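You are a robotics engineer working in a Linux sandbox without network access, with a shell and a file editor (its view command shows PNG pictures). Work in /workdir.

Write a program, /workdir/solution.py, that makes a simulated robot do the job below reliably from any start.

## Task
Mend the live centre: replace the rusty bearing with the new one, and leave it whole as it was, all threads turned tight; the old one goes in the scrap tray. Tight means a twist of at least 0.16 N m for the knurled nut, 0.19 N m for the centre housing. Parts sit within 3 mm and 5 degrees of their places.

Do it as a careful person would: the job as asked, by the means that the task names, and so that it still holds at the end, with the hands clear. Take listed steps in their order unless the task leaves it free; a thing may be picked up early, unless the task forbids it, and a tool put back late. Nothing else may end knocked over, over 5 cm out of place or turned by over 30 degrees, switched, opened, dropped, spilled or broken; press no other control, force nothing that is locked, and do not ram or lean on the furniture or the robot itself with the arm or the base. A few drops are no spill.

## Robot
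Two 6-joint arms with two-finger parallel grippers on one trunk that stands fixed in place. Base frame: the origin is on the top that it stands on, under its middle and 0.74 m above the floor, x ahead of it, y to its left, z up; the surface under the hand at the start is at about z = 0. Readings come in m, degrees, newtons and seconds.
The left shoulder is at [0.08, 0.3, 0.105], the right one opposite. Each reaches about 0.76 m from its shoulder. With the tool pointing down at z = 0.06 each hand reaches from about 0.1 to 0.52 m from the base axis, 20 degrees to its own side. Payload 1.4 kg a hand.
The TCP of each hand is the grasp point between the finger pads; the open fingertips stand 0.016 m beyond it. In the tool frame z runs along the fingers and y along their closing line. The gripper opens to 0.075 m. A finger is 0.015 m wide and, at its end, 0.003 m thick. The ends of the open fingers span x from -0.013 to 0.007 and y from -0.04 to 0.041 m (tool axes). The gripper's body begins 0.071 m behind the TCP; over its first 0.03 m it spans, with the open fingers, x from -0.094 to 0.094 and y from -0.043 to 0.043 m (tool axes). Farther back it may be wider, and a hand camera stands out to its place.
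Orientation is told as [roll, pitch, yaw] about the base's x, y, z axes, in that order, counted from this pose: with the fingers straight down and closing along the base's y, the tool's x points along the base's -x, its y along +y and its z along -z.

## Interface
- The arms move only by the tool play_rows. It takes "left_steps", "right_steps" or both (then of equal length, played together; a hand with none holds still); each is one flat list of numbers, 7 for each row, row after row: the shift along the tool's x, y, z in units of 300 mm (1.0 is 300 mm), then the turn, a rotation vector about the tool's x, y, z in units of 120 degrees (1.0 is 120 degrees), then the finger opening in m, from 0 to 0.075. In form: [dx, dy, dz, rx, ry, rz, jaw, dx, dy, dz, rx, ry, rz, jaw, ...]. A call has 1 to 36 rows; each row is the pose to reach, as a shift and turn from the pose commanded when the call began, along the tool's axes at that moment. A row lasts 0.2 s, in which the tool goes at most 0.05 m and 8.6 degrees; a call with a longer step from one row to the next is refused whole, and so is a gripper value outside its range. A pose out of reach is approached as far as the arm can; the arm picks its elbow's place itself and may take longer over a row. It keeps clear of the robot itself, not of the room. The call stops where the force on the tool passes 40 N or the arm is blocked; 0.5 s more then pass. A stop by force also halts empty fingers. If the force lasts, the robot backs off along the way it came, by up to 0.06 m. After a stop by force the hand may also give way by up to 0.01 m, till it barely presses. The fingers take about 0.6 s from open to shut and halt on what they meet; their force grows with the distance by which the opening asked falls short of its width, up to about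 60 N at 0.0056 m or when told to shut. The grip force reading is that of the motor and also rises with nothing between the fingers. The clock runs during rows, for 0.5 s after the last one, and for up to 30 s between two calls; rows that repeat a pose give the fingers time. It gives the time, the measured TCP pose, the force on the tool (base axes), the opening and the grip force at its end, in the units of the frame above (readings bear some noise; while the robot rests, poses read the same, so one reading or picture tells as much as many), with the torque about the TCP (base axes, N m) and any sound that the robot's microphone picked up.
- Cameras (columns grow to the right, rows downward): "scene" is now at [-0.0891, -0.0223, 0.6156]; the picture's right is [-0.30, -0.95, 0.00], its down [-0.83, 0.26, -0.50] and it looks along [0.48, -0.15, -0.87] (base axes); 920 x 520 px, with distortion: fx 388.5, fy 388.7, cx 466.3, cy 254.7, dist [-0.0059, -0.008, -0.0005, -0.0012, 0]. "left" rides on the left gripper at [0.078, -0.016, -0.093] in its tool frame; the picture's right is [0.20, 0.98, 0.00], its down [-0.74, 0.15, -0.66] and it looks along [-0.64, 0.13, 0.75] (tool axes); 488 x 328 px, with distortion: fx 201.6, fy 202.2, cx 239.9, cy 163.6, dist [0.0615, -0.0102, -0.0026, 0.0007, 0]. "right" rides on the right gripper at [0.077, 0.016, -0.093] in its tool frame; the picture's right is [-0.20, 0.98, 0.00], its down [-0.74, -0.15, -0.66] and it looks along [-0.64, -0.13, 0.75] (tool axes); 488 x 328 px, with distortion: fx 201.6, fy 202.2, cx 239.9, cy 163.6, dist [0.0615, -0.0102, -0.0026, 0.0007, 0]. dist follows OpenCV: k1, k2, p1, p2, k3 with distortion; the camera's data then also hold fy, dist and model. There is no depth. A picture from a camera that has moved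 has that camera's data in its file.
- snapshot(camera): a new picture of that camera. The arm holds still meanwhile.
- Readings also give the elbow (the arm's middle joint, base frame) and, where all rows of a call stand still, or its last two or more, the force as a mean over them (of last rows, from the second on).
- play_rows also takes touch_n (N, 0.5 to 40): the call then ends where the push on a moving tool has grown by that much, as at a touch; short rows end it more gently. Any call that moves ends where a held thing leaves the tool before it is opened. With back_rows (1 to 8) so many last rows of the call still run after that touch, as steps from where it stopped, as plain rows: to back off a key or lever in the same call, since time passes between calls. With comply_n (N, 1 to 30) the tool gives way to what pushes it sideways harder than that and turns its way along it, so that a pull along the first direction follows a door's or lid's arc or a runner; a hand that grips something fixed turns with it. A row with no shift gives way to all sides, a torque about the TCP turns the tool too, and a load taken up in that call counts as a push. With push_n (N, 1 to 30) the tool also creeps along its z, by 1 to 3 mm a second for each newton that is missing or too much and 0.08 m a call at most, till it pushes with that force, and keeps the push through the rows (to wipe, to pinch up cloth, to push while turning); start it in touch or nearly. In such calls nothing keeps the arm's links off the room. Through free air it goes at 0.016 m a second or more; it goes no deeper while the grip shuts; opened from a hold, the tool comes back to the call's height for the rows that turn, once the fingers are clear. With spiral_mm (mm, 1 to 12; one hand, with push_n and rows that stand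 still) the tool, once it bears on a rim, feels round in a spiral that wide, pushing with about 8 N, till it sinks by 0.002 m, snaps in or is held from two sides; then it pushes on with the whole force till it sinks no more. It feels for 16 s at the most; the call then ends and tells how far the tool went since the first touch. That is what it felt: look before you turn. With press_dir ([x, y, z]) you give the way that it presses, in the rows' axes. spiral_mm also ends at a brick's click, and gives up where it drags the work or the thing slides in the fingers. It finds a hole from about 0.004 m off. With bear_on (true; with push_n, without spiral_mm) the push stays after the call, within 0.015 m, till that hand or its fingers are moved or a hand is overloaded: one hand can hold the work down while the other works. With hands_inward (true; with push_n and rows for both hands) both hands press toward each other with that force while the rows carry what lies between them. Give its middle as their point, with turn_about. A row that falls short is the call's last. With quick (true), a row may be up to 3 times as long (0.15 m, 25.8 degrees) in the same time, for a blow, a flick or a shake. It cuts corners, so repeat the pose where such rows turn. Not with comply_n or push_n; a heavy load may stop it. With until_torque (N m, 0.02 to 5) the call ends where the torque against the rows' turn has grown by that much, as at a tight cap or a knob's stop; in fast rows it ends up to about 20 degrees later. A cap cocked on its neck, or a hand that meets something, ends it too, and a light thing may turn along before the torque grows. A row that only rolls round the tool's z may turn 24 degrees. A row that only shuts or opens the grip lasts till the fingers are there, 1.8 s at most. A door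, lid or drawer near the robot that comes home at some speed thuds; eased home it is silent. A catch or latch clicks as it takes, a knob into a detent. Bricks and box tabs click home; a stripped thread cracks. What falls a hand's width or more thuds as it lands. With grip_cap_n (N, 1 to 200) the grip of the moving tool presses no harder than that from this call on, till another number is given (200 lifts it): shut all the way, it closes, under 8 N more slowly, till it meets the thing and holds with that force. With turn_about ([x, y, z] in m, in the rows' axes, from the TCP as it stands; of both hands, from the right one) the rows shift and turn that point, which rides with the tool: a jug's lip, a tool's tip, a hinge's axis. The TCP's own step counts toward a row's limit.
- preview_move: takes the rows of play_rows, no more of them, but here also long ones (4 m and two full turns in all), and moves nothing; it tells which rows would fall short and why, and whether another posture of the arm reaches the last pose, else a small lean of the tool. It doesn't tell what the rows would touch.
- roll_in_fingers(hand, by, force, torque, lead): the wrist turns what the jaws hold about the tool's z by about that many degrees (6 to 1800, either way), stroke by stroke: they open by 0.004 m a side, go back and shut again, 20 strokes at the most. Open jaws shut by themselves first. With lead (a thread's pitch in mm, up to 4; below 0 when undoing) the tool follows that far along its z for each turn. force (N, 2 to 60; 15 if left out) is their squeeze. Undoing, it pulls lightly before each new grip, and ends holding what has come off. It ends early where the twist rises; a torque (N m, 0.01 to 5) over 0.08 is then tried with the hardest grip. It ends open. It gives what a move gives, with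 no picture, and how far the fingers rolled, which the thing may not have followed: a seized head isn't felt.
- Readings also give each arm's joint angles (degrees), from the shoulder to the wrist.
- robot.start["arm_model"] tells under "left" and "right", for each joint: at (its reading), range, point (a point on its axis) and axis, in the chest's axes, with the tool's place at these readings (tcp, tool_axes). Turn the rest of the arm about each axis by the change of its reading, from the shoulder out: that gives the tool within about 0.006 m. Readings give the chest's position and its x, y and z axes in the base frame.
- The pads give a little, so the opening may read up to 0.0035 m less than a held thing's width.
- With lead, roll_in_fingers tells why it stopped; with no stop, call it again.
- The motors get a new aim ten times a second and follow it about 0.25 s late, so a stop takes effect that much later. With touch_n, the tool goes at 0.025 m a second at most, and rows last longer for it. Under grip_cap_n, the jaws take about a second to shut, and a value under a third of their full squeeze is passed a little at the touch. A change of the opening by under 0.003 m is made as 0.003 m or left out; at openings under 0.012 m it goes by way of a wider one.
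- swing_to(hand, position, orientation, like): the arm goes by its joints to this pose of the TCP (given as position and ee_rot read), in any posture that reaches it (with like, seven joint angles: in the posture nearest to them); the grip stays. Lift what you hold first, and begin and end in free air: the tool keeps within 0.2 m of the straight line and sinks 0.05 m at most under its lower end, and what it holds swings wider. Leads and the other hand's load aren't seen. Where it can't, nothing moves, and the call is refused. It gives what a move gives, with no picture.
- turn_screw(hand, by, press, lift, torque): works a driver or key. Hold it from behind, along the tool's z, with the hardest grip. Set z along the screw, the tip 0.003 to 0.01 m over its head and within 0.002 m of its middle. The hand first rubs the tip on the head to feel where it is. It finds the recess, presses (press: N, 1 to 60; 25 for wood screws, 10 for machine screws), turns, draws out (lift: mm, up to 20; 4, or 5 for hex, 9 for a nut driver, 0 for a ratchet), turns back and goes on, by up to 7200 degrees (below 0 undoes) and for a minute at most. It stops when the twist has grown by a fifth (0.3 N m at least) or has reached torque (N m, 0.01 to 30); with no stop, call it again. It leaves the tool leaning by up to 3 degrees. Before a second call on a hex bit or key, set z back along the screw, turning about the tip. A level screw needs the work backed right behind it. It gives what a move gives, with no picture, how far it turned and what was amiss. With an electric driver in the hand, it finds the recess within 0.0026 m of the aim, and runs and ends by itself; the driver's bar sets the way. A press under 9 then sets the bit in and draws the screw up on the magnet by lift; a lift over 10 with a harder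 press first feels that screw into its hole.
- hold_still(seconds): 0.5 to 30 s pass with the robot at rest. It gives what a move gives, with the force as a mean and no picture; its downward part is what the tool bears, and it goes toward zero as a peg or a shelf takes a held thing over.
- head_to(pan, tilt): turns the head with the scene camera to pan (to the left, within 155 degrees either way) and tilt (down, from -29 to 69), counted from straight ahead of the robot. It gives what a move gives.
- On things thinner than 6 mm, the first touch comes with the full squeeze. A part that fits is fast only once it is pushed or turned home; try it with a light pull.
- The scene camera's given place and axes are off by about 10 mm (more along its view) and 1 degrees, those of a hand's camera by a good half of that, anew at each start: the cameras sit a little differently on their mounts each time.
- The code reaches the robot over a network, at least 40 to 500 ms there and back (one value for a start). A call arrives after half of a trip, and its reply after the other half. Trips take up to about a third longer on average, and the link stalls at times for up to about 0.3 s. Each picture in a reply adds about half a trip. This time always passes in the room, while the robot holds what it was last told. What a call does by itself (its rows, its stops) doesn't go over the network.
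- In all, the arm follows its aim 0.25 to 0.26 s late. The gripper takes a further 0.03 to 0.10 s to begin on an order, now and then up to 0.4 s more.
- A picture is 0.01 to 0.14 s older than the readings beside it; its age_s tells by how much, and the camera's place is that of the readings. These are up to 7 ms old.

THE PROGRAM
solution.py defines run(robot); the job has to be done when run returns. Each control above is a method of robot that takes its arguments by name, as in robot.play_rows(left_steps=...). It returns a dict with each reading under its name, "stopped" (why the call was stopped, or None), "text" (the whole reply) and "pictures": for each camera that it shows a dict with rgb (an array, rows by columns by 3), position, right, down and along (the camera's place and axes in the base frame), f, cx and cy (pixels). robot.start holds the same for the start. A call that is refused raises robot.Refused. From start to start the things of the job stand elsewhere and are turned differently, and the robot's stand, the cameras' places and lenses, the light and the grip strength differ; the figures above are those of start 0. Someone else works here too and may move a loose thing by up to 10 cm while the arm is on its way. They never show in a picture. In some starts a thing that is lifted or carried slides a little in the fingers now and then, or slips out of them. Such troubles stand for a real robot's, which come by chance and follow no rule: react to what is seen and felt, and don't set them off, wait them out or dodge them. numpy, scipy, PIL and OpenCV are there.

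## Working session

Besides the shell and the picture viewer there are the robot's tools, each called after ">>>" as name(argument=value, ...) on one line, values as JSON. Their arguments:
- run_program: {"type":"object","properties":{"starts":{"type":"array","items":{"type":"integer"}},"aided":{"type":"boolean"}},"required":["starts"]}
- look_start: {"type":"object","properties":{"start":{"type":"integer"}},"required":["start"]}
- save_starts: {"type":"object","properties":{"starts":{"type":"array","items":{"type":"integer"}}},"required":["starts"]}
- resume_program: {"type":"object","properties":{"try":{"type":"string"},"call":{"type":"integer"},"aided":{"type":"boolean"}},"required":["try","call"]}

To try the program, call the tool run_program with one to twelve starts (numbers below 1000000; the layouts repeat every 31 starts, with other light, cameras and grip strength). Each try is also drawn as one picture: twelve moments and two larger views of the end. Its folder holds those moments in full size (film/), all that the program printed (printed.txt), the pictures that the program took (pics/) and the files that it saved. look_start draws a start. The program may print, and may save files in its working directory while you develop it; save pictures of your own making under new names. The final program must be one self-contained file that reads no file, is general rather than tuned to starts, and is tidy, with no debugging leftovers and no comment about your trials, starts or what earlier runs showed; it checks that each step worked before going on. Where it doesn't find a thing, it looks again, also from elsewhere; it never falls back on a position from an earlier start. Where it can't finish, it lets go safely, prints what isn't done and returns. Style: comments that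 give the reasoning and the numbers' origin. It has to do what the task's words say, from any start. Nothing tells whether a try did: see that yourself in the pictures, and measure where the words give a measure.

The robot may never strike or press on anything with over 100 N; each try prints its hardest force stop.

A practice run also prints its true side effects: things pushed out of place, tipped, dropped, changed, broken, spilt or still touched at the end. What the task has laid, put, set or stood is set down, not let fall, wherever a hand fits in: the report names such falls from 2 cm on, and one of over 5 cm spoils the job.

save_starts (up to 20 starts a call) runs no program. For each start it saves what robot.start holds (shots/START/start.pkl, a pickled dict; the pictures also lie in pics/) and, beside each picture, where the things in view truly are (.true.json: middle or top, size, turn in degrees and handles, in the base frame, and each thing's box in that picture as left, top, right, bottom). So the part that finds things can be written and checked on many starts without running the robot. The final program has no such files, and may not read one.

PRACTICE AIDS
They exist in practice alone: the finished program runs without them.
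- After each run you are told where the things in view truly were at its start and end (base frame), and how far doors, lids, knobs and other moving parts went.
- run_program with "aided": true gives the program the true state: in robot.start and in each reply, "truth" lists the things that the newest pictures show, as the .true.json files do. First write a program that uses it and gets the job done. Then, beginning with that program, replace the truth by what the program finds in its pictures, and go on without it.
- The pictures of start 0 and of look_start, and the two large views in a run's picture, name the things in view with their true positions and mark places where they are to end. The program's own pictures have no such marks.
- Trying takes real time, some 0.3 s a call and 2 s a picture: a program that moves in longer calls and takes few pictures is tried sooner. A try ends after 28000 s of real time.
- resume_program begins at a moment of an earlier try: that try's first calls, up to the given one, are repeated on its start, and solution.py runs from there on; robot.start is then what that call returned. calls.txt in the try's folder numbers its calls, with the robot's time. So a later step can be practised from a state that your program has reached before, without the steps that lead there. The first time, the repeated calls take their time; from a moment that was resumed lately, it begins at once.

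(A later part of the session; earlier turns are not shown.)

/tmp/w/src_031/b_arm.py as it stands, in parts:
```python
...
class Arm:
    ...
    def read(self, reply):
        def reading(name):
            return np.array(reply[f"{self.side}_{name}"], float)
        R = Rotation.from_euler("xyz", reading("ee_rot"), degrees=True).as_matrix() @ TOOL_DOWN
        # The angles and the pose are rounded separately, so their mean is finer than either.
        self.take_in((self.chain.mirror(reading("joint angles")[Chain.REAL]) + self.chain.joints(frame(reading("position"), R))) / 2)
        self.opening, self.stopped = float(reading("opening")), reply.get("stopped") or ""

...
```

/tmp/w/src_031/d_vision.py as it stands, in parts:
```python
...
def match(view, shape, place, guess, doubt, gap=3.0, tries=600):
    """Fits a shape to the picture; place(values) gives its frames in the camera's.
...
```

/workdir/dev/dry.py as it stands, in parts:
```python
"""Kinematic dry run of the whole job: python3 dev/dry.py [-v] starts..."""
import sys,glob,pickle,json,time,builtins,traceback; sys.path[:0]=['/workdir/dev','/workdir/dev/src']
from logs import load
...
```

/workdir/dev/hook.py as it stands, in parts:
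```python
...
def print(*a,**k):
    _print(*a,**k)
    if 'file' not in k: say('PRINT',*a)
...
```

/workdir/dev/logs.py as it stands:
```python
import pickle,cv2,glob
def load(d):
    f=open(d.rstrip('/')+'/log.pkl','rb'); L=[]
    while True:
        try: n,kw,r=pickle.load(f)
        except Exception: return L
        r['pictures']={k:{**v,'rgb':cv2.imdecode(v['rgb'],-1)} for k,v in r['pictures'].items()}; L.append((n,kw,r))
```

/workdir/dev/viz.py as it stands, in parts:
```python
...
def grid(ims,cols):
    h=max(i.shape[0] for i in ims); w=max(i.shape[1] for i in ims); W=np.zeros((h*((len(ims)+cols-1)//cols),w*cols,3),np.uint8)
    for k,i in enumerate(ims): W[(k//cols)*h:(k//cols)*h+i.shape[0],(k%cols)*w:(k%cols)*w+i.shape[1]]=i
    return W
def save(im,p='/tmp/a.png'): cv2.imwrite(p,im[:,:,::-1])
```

>>> run_program(starts=[69,72,75,35,37,50,59,61,46,55,40,42], aided=true)

```text
start 69: the program ran to its end; ended at 1745 s after 1209 calls; force stops 0; side effects: none; picture: runs/031_start69/film.png
truly, at the start (base frame, m): new bearing middle [0.144, -0.199, 0.006], turned 69.0 degrees; centre housing middle [0.212, -0.156, 0.124], turned -45.0 degrees; scrap top [0.453, -0.382, 0.004], turned -43.0 degrees; scrap tray middle [0.453, -0.382, 0.013], turned -43.0 degrees; leaflet middle [0.332, 0.076, 0.133], turned -28.0 degrees
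truly, at the end (base frame, m): new bearing middle [0.212, -0.155, 0.058], turned 149.0 degrees; brass sleeve middle [0.212, -0.156, 0.07], turned -45.0 degrees; thrust race middle [0.212, -0.156, 0.083], turned -51.0 degrees; red bearing middle [0.212, -0.155, 0.102], turned -40.0 degrees; green seal middle [0.212, -0.155, 0.11], turned -46.0 degrees; knurled nut middle [0.147, -0.05, 0.006], turned -21.0 degrees; centre housing middle [0.237, -0.477, 0.078], turned 90.0 degrees; rusty bearing middle [0.448, -0.378, 0.01], turned -98.0 degrees; scrap top [0.453, -0.382, 0.004], turned -43.0 degrees; leaflet middle [0.332, 0.076, 0.133], turned -28.0 degrees
rying again.
The knurled nut did not go on; trying again.
The knurled nut did not go on; trying again.
The knurled nut did not go on; trying again.
The knurled nut did not go on; trying again.
The knurled nut did not go on; trying again.
The knurled nut did not go on; trying again.
The knurled nut did not go on; trying again.
The knurled nut did not go on; trying again.
The knurled nut did not go on; trying again.
The knurled nut did not go on; trying again.
The knurled nut did not go on; trying again.
The knurled nut did not go on; trying again.
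The knurled nut did not go on; trying again.
The knurled nut did not go on; trying again.
The knurled nut did not go on; trying again.
The knurled nut did not go on; trying again.
The knurled nut did not go on; trying again.
The knurled nut did not go on; trying again.
The knurled nut did not go on; trying again.
The knurled nut did not go on; trying again.
The knurled nut did not go on; trying again.
The knurled nut did not go on; trying again.
The knurled nut did not go on; trying again.
The knurled nut did not go on; trying again.
The knurled nut did not go on; trying again.
The knurled nut did not go on; trying again.
The knurled nut did not go on; trying again.
The knurled nut did not go on; trying again.
The knurled nut did not go on; trying again.
The knurled nut did not go on; trying again.
The knurled nut did not go on; trying again.
The knurled nut did not go on; trying again.
The knurled nut did not go on; trying again.
The knurled nut did not go on; trying again.
The knurled nut did not go on; trying again.
The knurled nut did not go on; trying again.
The knurled nut did not go on; trying again.
The knurled nut did not go on; trying again.
The knurled nut did not go on; trying again.
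The knurled nut did not go on; trying again.
The knurled nut did not go on; trying again.
The knurled nut did not go on; trying again.
The knurled nut did not go on; trying again.
The knurled nut did not go on; trying again.
The knurled nut did not go on; trying again.
The knurled nut did not go on; trying again.
The knurled nut did not go on; trying again.
The knurled nut did not go on; trying again.
The knurled nut did not go on; trying again.
The knurled nut did not go on; trying again.
The knurled nut did not go on; trying again.
The knurled nut did not go on; trying again.
The knurled nut did not go on; trying again.
The knurled nut did not go on; trying again.
Not done: the knurled nut would not go where it belongs.

start 72: the program ran to its end; ended at 524 s after 351 calls; force stops 1, the hardest at 40 N; side effects: none; picture: runs/031_start72/film.png
truly, at the start (base frame, m): new bearing middle [0.112, -0.075, 0.006], turned 68.0 degrees; centre housing middle [0.14, -0.16, 0.124], turned -90.0 degrees; scrap tray middle [0.15, -0.49, 0.013], turned -88.0 degrees; leaflet middle [0.355, -0.071, 0.133], turned -87.0 degrees
truly, at the end (base frame, m): new bearing middle [0.37, -0.39, 0.006], turned -41.0 degrees; brass sleeve middle [0.191, 0.028, 0.007], turned -132.0 degrees; thrust race middle [0.263, -0.446, 0.006], turned -176.0 degrees; black distance ring middle [0.308, -0.371, 0.004], turned -158.0 degrees; red bearing middle [0.249, -0.372, 0.005], turned -169.0 degrees; green seal middle [0.137, 0.045, 0.004], turned -73.0 degrees; knurled nut middle [0.15, -0.016, 0.006], turned -61.0 degrees; centre housing middle [0.099, -0.666, 0.078], turned 34.0 degrees; rusty bearing middle [0.149, -0.473, 0.01], turned 145.0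 degrees; scrap top [0.15, -0.49, 0.004], turned -88.0 degrees; leaflet middle [0.355, -0.071, 0.133], turned -87.0 degrees
New bearing: the new bearing slipped out; trying again.
Looking for the new bearing.
Not done: the new bearing would not go where it belongs.

start 75: the program ran to its end; ended at 918 s after 517 calls; force stops 0; side effects: none; picture: runs/031_start75/film.png
truly, at the start (base frame, m): new bearing middle [0.259, -0.177, 0.006], turned 34.0 degrees; centre housing middle [0.19, -0.21, 0.124], turned -90.0 degrees; scrap top [0.2, -0.54, 0.004], turned -88.0 degrees; leaflet middle [0.465, -0.127, 0.133], turned -100.0 degrees; scrap tray middle [0.2, -0.54, 0.013], turned -88.0 degrees
truly, at the end (base frame, m): centre housing middle [0.19, -0.21, 0.124], turned 143.0 degrees; rusty bearing middle [0.202, -0.535, 0.01], turned -173.0 degrees; scrap top [0.2, -0.54, 0.004], turned -88.0 degrees; leaflet middle [0.465, -0.127, 0.133], turned -100.0 degrees
The brass spacer did not go on; trying again.
The knurled nut did not go on; trying again.
The knurled nut did not go on; trying again.
The knurled nut did not go on; trying again.
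The knurled nut did not go on; trying again.
The knurled nut did not go on; trying again.
The knurled nut did not go on; trying again.
Knurled nut: the fingers lost it in turning; trying again.
The knurled nut is tight.
The centre housing is tight.
The live centre is mended.

start 35: the program ran to its end; ended at 756 s after 462 calls; force stops 0; side effects: none; picture: runs/031_start35/film.png
truly, at the start (base frame, m): new bearing middle [0.029, -0.181, 0.006], turned 107.0 degrees; centre housing middle [0.212, -0.156, 0.124], turned -45.0 degrees; scrap top [0.453, -0.382, 0.004], turned -43.0 degrees; scrap tray middle [0.453, -0.382, 0.013], turned -43.0 degrees; leaflet middle [0.449, -0.003, 0.133], turned -39.0 degrees
truly, at the end (base frame, m): centre housing middle [0.212, -0.156, 0.124], turned -173.0 degrees; rusty bearing middle [0.451, -0.379, 0.01], turned 174.0 degrees; scrap top [0.453, -0.382, 0.004], turned -43.0 degrees; leaflet middle [0.449, -0.003, 0.133], turned -39.0 degrees
New bearing: the arm was stopped on its way; trying again.
New bearing: the hand has no room there; trying again.
New bearing: the hand has no room there; trying again.
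New bearing: the hand has no room there; trying again.
New bearing: the hand has no room there; trying again.
Looking for the brass spacer.
The knurled nut is tight.
The centre housing is tight.
The live centre is mended.

start 37: the program ran to its end; ended at 368 s after 243 calls; force stops 0; side effects: none; picture: runs/031_start37/film.png
truly, at the start (base frame, m): new bearing middle [0.019, -0.16, 0.006], turned -3.0 degrees; centre housing middle [0.212, -0.156, 0.124], turned -45.0 degrees; scrap top [0.453, -0.382, 0.004], turned -43.0 degrees; scrap tray middle [0.453, -0.382, 0.013], turned -43.0 degrees; leaflet middle [0.378, -0.011, 0.133], turned -34.0 degrees
truly, at the end (base frame, m): new bearing middle [0.013, -0.254, 0.006], turned 0.0 degrees; brass sleeve middle [0.328, -0.461, 0.007], turned -119.0 degrees; thrust race middle [0.282, -0.417, 0.006], turned -116.0 degrees; black distance ring middle [0.267, -0.357, 0.004], turned -104.0 degrees; red bearing middle [0.326, -0.283, 0.005], turned -85.0 degrees; green seal middle [0.119, -0.078, 0.004], turned -15.0 degrees; knurled nut middle [0.267, -0.269, 0.006], turned -39.0 degrees; centre housing middle [0.076, 0.104, 0.078], turned -95.0 degrees; rusty bearing middle [0.459, -0.379, 0.01], turned -135.0 degrees; scrap top [0.453, -0.382, 0.004], turned -43.0 degrees; leaflet middle [0.378, -0.011, 0.133], turned -34.0 degrees
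Looking for the new bearing.
New bearing: the hand has no room there; trying again.
New bearing: the hand has no room there; trying again.
New bearing: the hand has no room there; trying again.
New bearing: the hand has no room there; trying again.
New bearing: the hand has no room there; trying again.
New bearing: the hand has no room there; trying again.
New bearing: the hand has no room there; trying again.
New bearing: the hand has no room there; trying again.
New bearing: the hand has no room there; trying again.
New bearing: the hand has no room there; trying again.
New bearing: the hand has no room there; trying again.
New bearing: the hand has no room there; trying again.
New bearing: the hand has no room there; trying again.
New bearing: the hand has no room there; trying again.
New bearing: the hand has no room there; trying again.
New bearing: the hand has no room there; trying again.
Not done: the new bearing would not go where it belongs.

start 50: the program ran to its end; ended at 1583 s after 907 calls; force stops 1, the hardest at 40 N; side effects: none; picture: runs/031_start50/film.png
truly, at the start (base frame, m): new bearing middle [0.01, -0.108, 0.006], turned 46.0 degrees; centre housing middle [0.212, -0.156, 0.124], turned -45.0 degrees; scrap top [0.453, -0.382, 0.004], turned -43.0 degrees; scrap tray middle [0.453, -0.382, 0.013], turned -43.0 degrees; leaflet middle [0.306, 0.046, 0.133], turned -43.0 degrees
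truly, at the end (base frame, m): centre housing middle [0.212, -0.156, 0.124], turned 173.0 degrees; rusty bearing middle [0.454, -0.378, 0.01], turned 176.0 degrees; scrap top [0.453, -0.382, 0.004], turned -43.0 degrees; leaflet middle [0.306, 0.046, 0.133], turned -43.0 degrees
gain.
The knurled nut did not go on; trying again.
The knurled nut did not go on; trying again.
The knurled nut did not go on; trying again.
The knurled nut did not go on; trying again.
The knurled nut did not go on; trying again.
The knurled nut did not go on; trying again.
The knurled nut did not go on; trying again.
The knurled nut did not go on; trying again.
The knurled nut did not go on; trying again.
The knurled nut did not go on; trying again.
The knurled nut did not go on; trying again.
The knurled nut did not go on; trying again.
The knurled nut did not go on; trying again.
The knurled nut did not go on; trying again.
The knurled nut did not go on; trying again.
The knurled nut did not go on; trying again.
The knurled nut did not go on; trying again.
The knurled nut did not go on; trying again.
The knurled nut did not go on; trying again.
The knurled nut did not go on; trying again.
The knurled nut did not go on; trying again.
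The knurled nut did not go on; trying again.
The knurled nut did not go on; trying again.
The knurled nut did not go on; trying again.
The knurled nut did not go on; trying again.
The knurled nut did not go on; trying again.
The knurled nut did not go on; trying again.
The knurled nut did not go on; trying again.
The knurled nut did not go on; trying again.
Knurled nut: row 8 steps farther than a row can; nothing moved; trying again.
Knurled nut: row 8 steps farther than a row can; nothing moved; trying again.
Knurled nut: row 8 steps farther than a row can; nothing moved; trying again.
Knurled nut: row 8 steps farther than a row can; nothing moved; trying again.
Knurled nut: row 8 steps farther than a row can; nothing moved; trying again.
Knurled nut: row 8 steps farther than a row can; nothing moved; trying again.
The knurled nut did not go on; trying again.
The knurled nut did not go on; trying again.
The knurled nut did not go on; trying again.
The knurled nut did not go on; trying again.
The knurled nut did not go on; trying again.
The knurled nut did not go on; trying again.
The knurled nut did not go on; trying again.
The knurled nut did not go on; trying again.
The knurled nut is tight.
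Looking for the centre housing.
Centre housing: it is not between the fingers; trying again.
Looking for the centre housing.
Centre housing: it is not between the fingers; trying again.
Looking for the centre housing.
Centre housing: it is not between the fingers; trying again.
The centre housing is tight.
The live centre is mended.

start 59: the program ran to its end; ended at 831 s after 507 calls; force stops 0; side effects: none; picture: runs/031_start59/film.png
truly, at the start (base frame, m): new bearing middle [0.074, 0.163, 0.006], turned -179.0 degrees; centre housing middle [0.19, 0.09, 0.124], turned -90.0 degrees; scrap top [0.2, -0.24, 0.004], turned -88.0 degrees; leaflet middle [0.414, 0.129, 0.133], turned -102.0 degrees; scrap tray middle [0.2, -0.24, 0.013], turned -88.0 degrees
truly, at the end (base frame, m): centre housing middle [0.19, 0.09, 0.124], turned 141.0 degrees; rusty bearing middle [0.196, -0.241, 0.01], turned -180.0 degrees; scrap top [0.2, -0.24, 0.004], turned -88.0 degrees; leaflet middle [0.414, 0.129, 0.133], turned -102.0 degrees; scrap tray middle [0.2, -0.24, 0.013], turned -88.0 degrees
The thrust race did not go on; trying again.
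The knurled nut did not go on; trying again.
The knurled nut is tight.
The centre housing is tight.
The live centre is mended.

start 61: the program ran to its end; ended at 791 s after 482 calls; force stops 0; side effects: none; picture: runs/031_start61/film.png
truly, at the start (base frame, m): new bearing middle [0.066, -0.137, 0.006], turned 152.0 degrees; centre housing middle [0.141, -0.085, 0.124], turned -45.0 degrees; scrap top [0.382, -0.311, 0.004], turned -43.0 degrees; scrap tray middle [0.382, -0.311, 0.013], turned -43.0 degrees; leaflet middle [0.254, 0.074, 0.133], turned -31.0 degrees
truly, at the end (base frame, m): centre housing middle [0.141, -0.085, 0.124], turned -153.0 degrees; rusty bearing middle [0.376, -0.311, 0.01], turned -115.0 degrees; scrap top [0.382, -0.311, 0.004], turned -43.0 degrees; leaflet middle [0.254, 0.074, 0.133], turned -31.0 degrees; scrap tray middle [0.382, -0.311, 0.013], turned -43.0 degrees
New bearing: a finger came down on something; trying again.
The new bearing did not go on; trying again.
The knurled nut is tight.
Centre housing: it found no way there; nothing moved; trying again.
Centre housing: it found no way there; nothing moved; trying again.
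The centre housing is tight.
The live centre is mended.

start 46: the program ran to its end; ended at 926 s after 453 calls; force stops 0; side effects: none; picture: runs/031_start46/film.png
truly, at the start (base frame, m): new bearing middle [0.174, -0.03, 0.006], turned -19.0 degrees; centre housing middle [0.14, -0.11, 0.124], turned -90.0 degrees; leaflet middle [0.409, -0.234, 0.133], turned -87.0 degrees; scrap tray middle [0.15, -0.44, 0.013], turned -88.0 degrees
truly, at the end (base frame, m): new bearing middle [0.14, -0.11, 0.058], turned -42.0 degrees; thrust race middle [0.14, -0.11, 0.083], turned -99.0 degrees; black distance ring middle [0.14, -0.11, 0.093], turned -91.0 degrees; red bearing middle [0.14, -0.11, 0.102], turned -81.0 degrees; green seal middle [0.14, -0.11, 0.11], turned -89.0 degrees; knurled nut middle [0.14, -0.11, 0.121], turned -59.0 degrees; centre housing middle [0.14, -0.11, 0.124], turned 141.0 degrees; rusty bearing middle [0.148, -0.438, 0.01], turned 114.0 degrees; scrap top [0.15, -0.44, 0.004], turned -88.0 degrees; leaflet middle [0.409, -0.234, 0.133], turned -87.0 degrees
The knurled nut is tight.
The centre housing is tight.
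The live centre is mended.

start 55: the program ran to its end; ended at 886 s after 463 calls; force stops 0; side effects: none; picture: runs/031_start55/film.png
truly, at the start (base frame, m): new bearing middle [0.238, 0.222, 0.006], turned 104.0 degrees; centre housing middle [0.19, -0.11, 0.124], turned -90.0 degrees; scrap top [0.2, -0.44, 0.004], turned -88.0 degrees; scrap tray middle [0.2, -0.44, 0.013], turned -88.0 degrees; leaflet middle [0.389, -0.031, 0.133], turned -91.0 degrees
truly, at the end (base frame, m): new bearing middle [0.19, -0.11, 0.058], turned 40.0 degrees; brass sleeve middle [0.19, -0.11, 0.07], turned -180.0 degrees; green seal middle [0.19, -0.11, 0.11], turned -84.0 degrees; knurled nut middle [0.19, -0.11, 0.121], turned -55.0 degrees; centre housing middle [0.19, -0.11, 0.124], turned 132.0 degrees; rusty bearing middle [0.197, -0.435, 0.01], turned 161.0 degrees; scrap top [0.2, -0.44, 0.004], turned -88.0 degrees; leaflet middle [0.389, -0.031, 0.133], turned -91.0 degrees
Looking for the new bearing.
New bearing: a finger came down on something; trying again.
The knurled nut is tight.
The centre housing is tight.
The live centre is mended.

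start 40: the program ran to its end; ended at 739 s after 416 calls; force stops 0; side effects: none; picture: runs/031_start40/film.png
truly, at the start (base frame, m): new bearing middle [0.135, 0.129, 0.006], turned 16.0 degrees; centre housing middle [0.19, -0.06, 0.124], turned -90.0 degrees; scrap tray middle [0.2, -0.39, 0.013], turned -88.0 degrees; leaflet middle [0.419, -0.011, 0.133], turned -94.0 degrees
truly, at the end (base frame, m): centre housing middle [0.19, -0.06, 0.124], turned 141.0 degrees; rusty bearing middle [0.195, -0.385, 0.01], turned 141.0 degrees; scrap top [0.2, -0.39, 0.004], turned -88.0 degrees; leaflet middle [0.419, -0.011, 0.133], turned -94.0 degrees; scrap tray middle [0.2, -0.39, 0.013], turned -88.0 degrees
The knurled nut is tight.
The centre housing is tight.
The live centre is mended.

start 42: the program ran to its end; ended at 831 s after 465 calls; force stops 0; side effects: none; picture: runs/031_start42/film.png
truly, at the start (base frame, m): new bearing middle [0.157, -0.045, 0.006], turned -154.0 degrees; centre housing middle [0.14, -0.16, 0.124], turned -90.0 degrees; leaflet middle [0.431, -0.144, 0.133], turned -94.0 degrees; scrap tray middle [0.15, -0.49, 0.013], turned -88.0 degrees
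truly, at the end (base frame, m): centre housing middle [0.14, -0.16, 0.124], turned 173.0 degrees; rusty bearing middle [0.148, -0.486, 0.01], turned 148.0 degrees; scrap top [0.15, -0.49, 0.004], turned -88.0 degrees; leaflet middle [0.431, -0.144, 0.133], turned -94.0 degrees
The knurled nut is tight.
The centre housing is tight.
The live centre is mended.
```

```bash
cd /workdir; cat > /tmp/w/sh.py <<'E'
import re,sys,glob,numpy as np
np.set_printoptions(precision=1,suppress=True,linewidth=200,floatmode='fixed')
def nums(s): return np.array([float(x) for x in re.findall(r'-?\d+\.?\d*(?:e-?\d+)?',s)])
for d in sys.argv[1:]:
    L=open(d+'/out.txt').read().split('\n')
    fx=[l for l in L[:30] if l.startswith('  fixture [') and 'shift' not in l][-1]
    fx=nums(fx.split('] [')[1])[:2]
    tr=nums([l for l in L if 'T knurled nut' in l or 'T centre housing' in l][0].split('[')[1])[:2]
    print(d,'fixture est-true',(fx-tr)*1000)
    G={}
    for i,l in enumerate(L):
        m=re.match(r'  gauged (.*?) \[(.*?)\]',l)
        if m: G[m[1]]=nums(m[2]),(nums(L[i-1].split('[')[1].split(']')[0])-np.r_[(fx-tr)*1000,0] if 'est-true' in L[i-1] else None)
    H={}; name=None; miss={}
    for i,l in enumerate(L):
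        m=re.match(r'=== (.*?): mount',l)
        if m: name=m[1]
        if l.startswith('  held est-true') and name and 'grasp' in L[i-1]:
            H.setdefault(name,[]).append(nums(l.split('[')[1].split(']')[0])-np.r_[(fx-tr)*1000,0])
        if 'did not go on' in l: miss[name]=miss.get(name,0)+1
    for k in dict.fromkeys([*G,*H]): print(f'    {k:15s} gauge',*G.get(k,('-','-')),' hover',np.median(H[k],0) if k in H else '-','miss',miss.get(k,0))
E
python3 /tmp/w/sh.py runs/031_*
```

```text
runs/031_start35 fixture est-true [0.8 0.0]
    knurled nut     gauge [2.1 2.1 0.0] [ 0.4  0.4 -0.9]  hover [ 2.2  1.4 -2.1] miss 0
    red bearing     gauge [ 0.8 -0.1  0.2] [ 0.8 -0.1 -0.0]  hover [0.8 0.6 0.9] miss 0
    distance ring   gauge [0.5 0.0 0.8] [0.5 0.0 1.4]  hover [ 1.6  0.2 -0.3] miss 0
    brass spacer    gauge [ 0.7  0.2 -0.5] [ 0.7  0.2 -0.3]  hover [ 1.4  0.5 -1.1] miss 0
    rusty bearing   gauge [ 1.2  0.4 -0.7] [ 1.3  0.5 -0.7]  hover - miss 0
    new bearing     gauge - -  hover [0.9 0.7 0.0] miss 0
    thrust race     gauge - -  hover [ 1.2  0.6 -0.3] miss 0
    green seal      gauge - -  hover [ 0.9  0.8 -0.2] miss 0
    centre housing  gauge - -  hover [0.5 0.1 0.8] miss 0
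runs/031_start37 fixture est-true [0.5 0.3]
    knurled nut     gauge [ 1.2  0.7 -0.2] [ 1.4  0.8 -0.6]  hover - miss 0
    red bearing     gauge [0.4 0.3 0.5] [ 0.4  0.4 -0.1]  hover - miss 0
    distance ring   gauge [-0.5  0.0  3.7] [-0.5 -1.0  2.8]  hover - miss 0
    brass spacer    gauge [1.0 0.7 0.5] [ 1.2 -0.2  0.0]  hover - miss 0
    rusty bearing   gauge [ 1.0  0.8 -0.1] [ 0.1 -0.1  0.1]  hover - miss 0
runs/031_start40 fixture est-true [1.0 0.2]
    knurled nut     gauge [ 1.8  0.9 -1.9] [ 1.8  0.9 -1.8]  hover [ 1.9  0.8 -1.5] miss 0
    red bearing     gauge [ 0.2 -0.2  0.4] [ 0.2 -0.2 -0.3]  hover [ 0.5 -0.4  1.4] miss 0
    brass spacer    gauge [0.3 0.4 0.3] [ 0.3  0.5 -0.0]  hover [ 1.4 -0.3  0.1] miss 0
    rusty bearing   gauge [ 0.9  0.3 -0.4] [ 1.0  0.4 -1.1]  hover - miss 0
    new bearing     gauge - -  hover [ 0.8 -0.3  0.6] miss 0
    thrust race     gauge - -  hover [ 1.2  1.0 -0.8] miss 0
    distance ring   gauge - -  hover [ 0.8  0.4 -0.8] miss 0
    green seal      gauge - -  hover [ 1.0 -0.1 -0.3] miss 0
    centre housing  gauge - -  hover [ 1.3 -0.3  3.4] miss 0
runs/031_start42 fixture est-true [ 0.4 -0.3]
    knurled nut     gauge [ 0.5 -0.0 -0.9] [ 0.5 -0.0 -0.8]  hover [ 0.1 -0.1  0.1] miss 0
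    red bearing     gauge [-0.3 -0.9  0.5] [-0.3 -0.9  0.9]  hover [-0.5 -1.0  1.1] miss 0
    distance ring   gauge [1.1 0.4 0.0] [ 1.5  1.1 -5.0]  hover [ 0.0 -0.6  0.0] miss 0
    brass spacer    gauge [ 0.0 -0.3  0.5] [ 0.1 -0.2  0.4]  hover [ 5.2  0.8 -2.5] miss 0
    rusty bearing   gauge [ 0.4  0.1 -0.1] [ 0.4  0.1 -0.4]  hover - miss 0
    new bearing     gauge - -  hover [-0.5 -0.4  0.9] miss 0
    thrust race     gauge - -  hover [ 0.1 -0.4  0.1] miss 0
    green seal      gauge - -  hover [-0.3 -0.5  0.6] miss 0
    centre housing  gauge - -  hover [-3.2 -0.5  3.0] miss 0
runs/031_start46 fixture est-true [0.4 0.2]
    knurled nut     gauge [ 0.6 -0.1 -0.4] [ 0.6 -0.2 -0.7]  hover [ 0.2  0.5 -0.5] miss 0
    red bearing     gauge [-0.6 -0.8  0.9] [-0.5 -0.8  0.4]  hover [ 0.1 -0.5  1.3] miss 0
    distance ring   gauge [-0.1 -0.6  0.2] [-0.0 -0.7  0.5]  hover [-0.1 -0.2  0.1] miss 0
    brass spacer    gauge [-0.2 -0.4  0.4] [-0.2 -0.5 -0.1]  hover [ 0.2 -0.6  0.5] miss 0
    rusty bearing   gauge [-0.1 -0.3  0.9] [-0.1 -0.4  0.2]  hover - miss 0
    new bearing     gauge - -  hover [0.4 0.1 1.5] miss 0
    thrust race     gauge - -  hover [-0.1 -0.4  0.7] miss 0
    green seal      gauge - -  hover [ 0.1 -0.0  0.8] miss 0
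    centre housing  gauge - -  hover [-0.3  0.6  2.9] miss 0
runs/031_start50 fixture est-true [1.4 0.3]
    knurled nut     gauge [-5.1 -3.2  0.0] [-5.9 -3.9  6.9]  hover [ 2.1  1.0 -0.4] miss 39
    red bearing     gauge [0.8 0.7 0.4] [ 0.8 -0.4  0.2]  hover [ 0.9 -0.2  0.6] miss 0
    distance ring   gauge [1.7 1.3 0.7] [1.7 0.3 0.8]  hover [2.7 1.1 0.2] miss 0
    brass spacer    gauge [ 1.6  1.6 -0.7] [ 1.5  0.5 -0.5]  hover [ 2.1  0.5 -1.0] miss 0
    rusty bearing   gauge [ 2.6  1.4 -1.4] [ 2.5  0.4 -1.8]  hover - miss 0
    new bearing     gauge - -  hover [1.3 1.0 0.5] miss 0
    thrust race     gauge - -  hover [1.3 1.1 0.1] miss 0
    green seal      gauge - -  hover [ 2.1  1.4 -0.1] miss 0
    centre housing  gauge - -  hover [2.4 1.2 2.7] miss 0
runs/031_start55 fixture est-true [0.6 0.1]
    knurled nut     gauge [ 1.2  0.4 -1.4] [ 1.2  0.4 -1.2]  hover [ 1.0  0.1 -0.8] miss 0
    red bearing     gauge [ 0.3 -0.4  0.3] [ 0.2 -0.4  0.9]  hover [ 0.2 -0.9  0.4] miss 0
    distance ring   gauge [ 0.4  0.8 -1.8] [ 0.4  0.8 -2.2]  hover [0.1 0.2 0.2] miss 0
    brass spacer    gauge [ 0.1 -0.2  1.1] [ 0.2 -0.1  0.8]  hover [ 0.5  0.1 -0.1] miss 0
    rusty bearing   gauge [0.1 0.2 0.1] [ 0.0  0.2 -0.1]  hover - miss 0
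    new bearing     gauge - -  hover [1.4 1.1 3.8] miss 0
    thrust race     gauge - -  hover [ 0.4 -0.3 -0.6] miss 0
    green seal      gauge - -  hover [ 0.3 -0.7 -0.5] miss 0
    centre housing  gauge - -  hover [ 1.4 -0.2  3.6] miss 0
runs/031_start59 fixture est-true [0.4 0.2]
    knurled nut     gauge [ 1.4 -1.2 -1.1] [ 1.3 -1.3 -1.3]  hover [ 1.4 -0.7 -1.0] miss 1
    red bearing     gauge [0.2 0.1 0.7] [0.1 0.1 0.6]  hover [ 0.3 -0.0  0.5] miss 0
    distance ring   gauge [ 0.8 -1.0 -0.8] [ 0.8 -1.1 -1.1]  hover [ 1.2 -1.0 -0.4] miss 0
    brass spacer    gauge [ 1.6 -0.8 -0.6] [ 1.4 -0.7 -1.1]  hover [0.5 0.2 0.4] miss 0
    rusty bearing   gauge [ 0.6 -0.3  0.3] [ 0.5 -0.3  0.1]  hover - miss 0
    new bearing     gauge - -  hover [-0.0 -0.0  0.3] miss 0
    thrust race     gauge - -  hover [-0.6  1.1  2.0] miss 1
    green seal      gauge - -  hover [ 0.5 -0.4  0.5] miss 0
    centre housing  gauge - -  hover [-0.9  0.2  2.8] miss 0
runs/031_start61 fixture est-true [ 0.8 -0.4]
    knurled nut     gauge [ 1.1  0.5 -0.4] [ 1.1  0.7 -0.5]  hover [ 0.8  1.2 -1.0] miss 0
    red bearing     gauge [0.2 0.0 0.3] [0.1 0.0 0.5]  hover [-0.3 -0.5  0.5] miss 0
    distance ring   gauge [ 0.4 -0.2  0.9] [ 0.4 -0.1  0.5]  hover [ 0.5 -0.2  0.5] miss 0
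    brass spacer    gauge [0.8 0.5 0.1] [ 0.8 -0.3  0.6]  hover [ 4.2  5.9 -6.7] miss 0
    rusty bearing   gauge [ 0.7  0.8 -0.3] [ 0.7 -0.1  0.3]  hover - miss 0
    new bearing     gauge - -  hover [0.2 0.1 0.2] miss 1
    thrust race     gauge - -  hover [ 0.6  1.0 -0.6] miss 0
    green seal      gauge - -  hover [ 0.2  0.5 -0.0] miss 0
    centre housing  gauge - -  hover [-1.9 -0.4  2.0] miss 0
runs/031_start69 fixture est-true [0.8 0.3]
    knurled nut     gauge [-5.3 -3.3  0.0] [-6.0 -4.0  7.1]  hover [ 3.5  2.0 -1.8] miss 80
    red bearing     gauge [ 1.7  1.1 -0.0] [1.7 0.2 0.5]  hover [ 2.3  1.3 -0.7] miss 0
    distance ring   gauge [-0.5 -0.1  4.2] [-0.5 -0.1  4.9]  hover [ 3.5  2.3 -1.8] miss 2
    brass spacer    gauge [ 1.7  1.6 -0.5] [ 1.7  0.7 -0.6]  hover [ 2.6  1.4 -1.0] miss 0
    rusty bearing   gauge [ 2.0  1.0 -1.4] [ 2.1  1.0 -1.7]  hover - miss 0
    new bearing     gauge - -  hover [1.3 0.2 0.0] miss 0
    thrust race     gauge - -  hover [ 2.6  1.7 -1.0] miss 0
    green seal      gauge - -  hover [ 3.0  1.8 -1.7] miss 0
runs/031_start72 fixture est-true [0.2 0.0]
    knurled nut     gauge [ 0.2 -0.4 -0.9] [ 0.3 -0.5 -1.0]  hover - miss 0
    red bearing     gauge [-0.7 -0.8  0.4] [-0.7 -0.9  0.3]  hover - miss 0
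    distance ring   gauge [-0.4 -0.6  0.7] [-0.4 -0.6  0.6]  hover - miss 0
    brass spacer    gauge [-0.0 -0.6  0.7] [ 0.1 -0.6  0.4]  hover - miss 0
    rusty bearing   gauge [ 0.3 -0.3 -0.1] [ 0.3 -0.4 -0.1]  hover - miss 0
    new bearing     gauge - -  hover [ 2.7 -0.6  1.8] miss 0
runs/031_start75 fixture est-true [ 0.6 -0.3]
    knurled nut     gauge [ 0.4 -0.2 -0.3] [ 0.5 -0.1 -0.3]  hover [ 1.1  0.2 -0.4] miss 6
    red bearing     gauge [ 0.1 -0.2  0.8] [ 0.1 -0.2  0.5]  hover [0.3 0.0 0.5] miss 0
    distance ring   gauge [ 0.2 -0.9  1.0] [ 0.2 -0.9  1.7]  hover [ 1.3  0.0 -0.1] miss 0
    brass spacer    gauge [ 0.8 -0.4  0.2] [ 0.9 -0.4 -0.0]  hover [ 0.6 -0.2  1.0] miss 1
    rusty bearing   gauge [ 0.4 -0.4  0.3] [ 0.4 -0.4 -0.2]  hover - miss 0
    new bearing     gauge - -  hover [ 0.4 -0.1  0.9] miss 0
    thrust race     gauge - -  hover [ 0.8  0.1 -0.4] miss 0
    green seal      gauge - -  hover [ 0.2 -0.1  0.6] miss 0
    centre housing  gauge - -  hover [ 4.3 -7.6  1.8] miss 0
```

```bash
cd /workdir; for s in 69 50 35; do grep -B7 "gauged knurled\|gauged distance" runs/031_start$s/out.txt | grep "snapshot\|held\|gauged" | cut -c1-160; done; grep -B8 "held est-true mm \[ *[4-9]\.[0-9]* *[5-9]" runs/031_start61/out.txt | grep "snapshot\|held" | cut -c1-160;  n=$(grep -n "=== brass spacer: mount" runs/031_start42/out.txt | head -1 | cut -d: -f1); sed -n "$n,$((n+50))p" runs/031_start42/out.txt | grep "snapshot\|held" | cut -c1-160; cat dev/viz.py
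```

```text
    #54 snapshot right
  held knurled nut [0.45: o0.45 c1.00 t0.86] [-0.0049, 0.0014, 0.0042, -0.0006, -0.0155, -0.0] tint [-1.18 -0.32 -0.08]
  held knurled nut [0.90: o0.90 c1.00 t0.76] [-0.0057, 0.0017, 0.0072, -0.001, -0.1778, -0.0] tint [-1.37 -0.33 -0.06]
  held est-true mm [-5.21 -3.71  7.14] tilt est 10.2 true 0
  gauged knurled nut [-5.27 -3.33  0.  ]
    #134 snapshot right
  held distance ring [0.72: o0.72 c0.96 t0.84] [-0.001, 0.0004, 0.0042, 0.0, -0.0052, 0.0] tint [-0.94 -0.26 -0.05]
  held distance ring [0.79: o0.79 c0.94 t0.91] [-0.0003, 0.0001, 0.0055, 0.0001, -0.3889, 0.0] tint [-0.95 -0.22 -0.06]
  held est-true mm [0.25 0.2  4.93] tilt est 0.8 true 1
  gauged distance ring [-0.53 -0.14  4.2 ]
    #59 snapshot right
  held knurled nut [0.70: o0.70 c1.00 t0.81] [-0.0058, 0.0014, 0.0064, -0.0008, -0.0198, -0.0] tint [-1.18 -0.29 -0.08]
  held knurled nut [0.95: o0.95 c0.99 t0.70] [-0.0055, 0.0013, 0.007, -0.0007, -0.1654, -0.0] tint [-1.37 -0.29 -0.07]
  held est-true mm [-4.46 -3.59  6.94] tilt est 9.4 true 0
  gauged knurled nut [-5.12 -3.2   0.  ]
    #142 snapshot right
  held distance ring [0.70: o0.70 c0.94 t0.85] [0.0018, -0.0003, 0.0007, 0.0001, 0.0069, -0.0] tint [-1.01 -0.22 -0.06]
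  held distance ring [0.74: o0.74 c1.00 t0.86] [0.0028, -0.0006, 0.0018, 0.0001, -0.4798, 0.0] tint [-1.03 -0.21 -0.05]
  held est-true mm [3.09 0.61 0.85] tilt est 0.6 true 0
  gauged distance ring [1.67 1.3  0.71]
    #63 snapshot right
  held knurled nut [0.55: o0.55 c0.94 t0.74] [-0.0057, 0.0013, 0.0064, -0.0005, -0.0141, -0.0] tint [-1.46 -0.32 -0.07]
  held knurled nut [0.76: o0.76 c1.00 t0.68] [0.0029, -0.0001, -0.0004, -0.001, -0.4092, -0.0] tint [-1.53 -0.31 -0.07]
  held est-true mm [ 1.18  0.4  -0.93] tilt est 23.5 true 0
  gauged knurled nut [2.06 2.09 0.  ]
    #140 snapshot right
  held distance ring [0.74: o0.74 c0.86 t0.74] [0.0007, -0.0001, 0.0008, 0.0002, 0.007, -0.0] tint [-1.52 -0.24 -0.06]
  held distance ring [0.53: o0.53 c0.96 t0.90] [-0.0002, -0.0001, 0.0049, 0.0, -0.3577, 0.0] tint [-1.11 -0.23 -0.06]
  held est-true mm [1.32 0.04 1.38] tilt est 0.7 true 0
  gauged distance ring [0.46 0.03 0.82]
    #264 snapshot right
  held brass spacer [0.77: o0.77 c1.00 t0.63] [0.0011, -0.0005, -0.0008, 0.0001, -0.0022, 0.0] tint [-0.12  0.66  0.21]
  held brass spacer [0.74: o0.74 c1.00 t0.62] [0.0015, -0.0005, -0.0011, 0.0, -0.0061, 0.0] tint [-0.12  0.66  0.21]
  held est-true mm [ 6.12  5.97 -6.9 ] tilt est 2.5 true 7
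  held est-true mm [ 6.12  5.97 -6.9 ] tilt est 2.5 true 7
    #240 snapshot right
    #247 snapshot right
  held brass spacer [0.81: o0.81 c1.00 t0.51] [0.0048, -0.0007, -0.0046, 0.0011, 0.028, -0.0] tint [-0.02  0.51  0.14]
  held est-true mm [ 5.67  0.46 -2.45] tilt est 1.8 true 4
    #249 snapshot right
  held brass spacer [0.76: o0.76 c1.00 t0.47] [0.0043, -0.0004, -0.0044, 0.0005, 0.0281, -0.0] tint [0.01 0.42 0.14]
  held brass spacer [0.77: o0.77 c1.00 t0.45] [0.0001, -0.0002, -0.0003, 0.0004, 0.0299, -0.0] tint [-0.01  0.51  0.14]
  held est-true mm [ 5.46  0.58 -2.51] tilt est 3.7 true 6
  held est-true mm [ 5.7   0.53 -2.66] tilt est 3.6 true 6
import cv2, numpy as np
def draw(v,k=1,crop=None,only=None):
    im=cv2.resize(v.rgb.clip(0,255).astype(np.uint8),None,fx=k,fy=k,interpolation=cv2.INTER_CUBIC)
    D=getattr(v,'drawn',[]); D=D if only is None else [D[i] for i in only]
    for at,ok in D:
        for a,o in zip(np.round(((at+0.5)*k-0.5)*16).astype(np.int32),ok): cv2.circle(im,(int(a[0]),int(a[1])),int(16*max(0.8,k/3)),(0,255,0) if o else (255,0,255),-1,cv2.LINE_AA,4)
    return im if crop is None else im[int(crop[1]*k):int(crop[3]*k),int(crop[0]*k):int(crop[2]*k)]
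def grid(ims,cols):
    h=max(i.shape[0] for i in ims); w=max(i.shape[1] for i in ims); W=np.zeros((h*((len(ims)+cols-1)//cols),w*cols,3),np.uint8)
    for k,i in enumerate(ims): W[(k//cols)*h:(k//cols)*h+i.shape[0],(k%cols)*w:(k%cols)*w+i.shape[1]]=i
    return W
def save(im,p='/tmp/a.png'): cv2.imwrite(p,im[:,:,::-1])
```

```bash
cd /workdir; cat > /tmp/w/mv.py <<'E'
"""mv.py start:k ... [--crop x0 y0 x1 y1] : raw crops across runs (run prefix via RUN)"""
import sys,os; sys.path[:0]=['/workdir/dev']
from logs import load
import viz,cv2,numpy as np
RUN=os.environ.get('RUN','031'); a=[int(x) for x in os.environ.get('CROP','180,100,310,230,3,4').split(',')]
ims=[]; C={}
for t in sys.argv[1:]:
    s,k=t.split(':')
    if s not in C: C[s]=[l for l in load(f'/workdir/runs/{RUN}_start{s}') if 'refused' not in l[2]]
    p=list(C[s][int(k)][2]['pictures'].values())[0]['rgb'][a[1]:a[3],a[0]:a[2]]
    ims.append(cv2.putText(cv2.resize(p,None,fx=a[4],fy=a[4],interpolation=cv2.INTER_CUBIC),t,(3,14),0,.5,(255,0,0)))
viz.save(viz.grid(ims,a[5]))
E
CROP=195,105,290,200,4,4 python3 /tmp/w/mv.py 69:54 50:59 35:63 69:134 50:142 61:264 42:247 42:249
```

```text
(no output)
```

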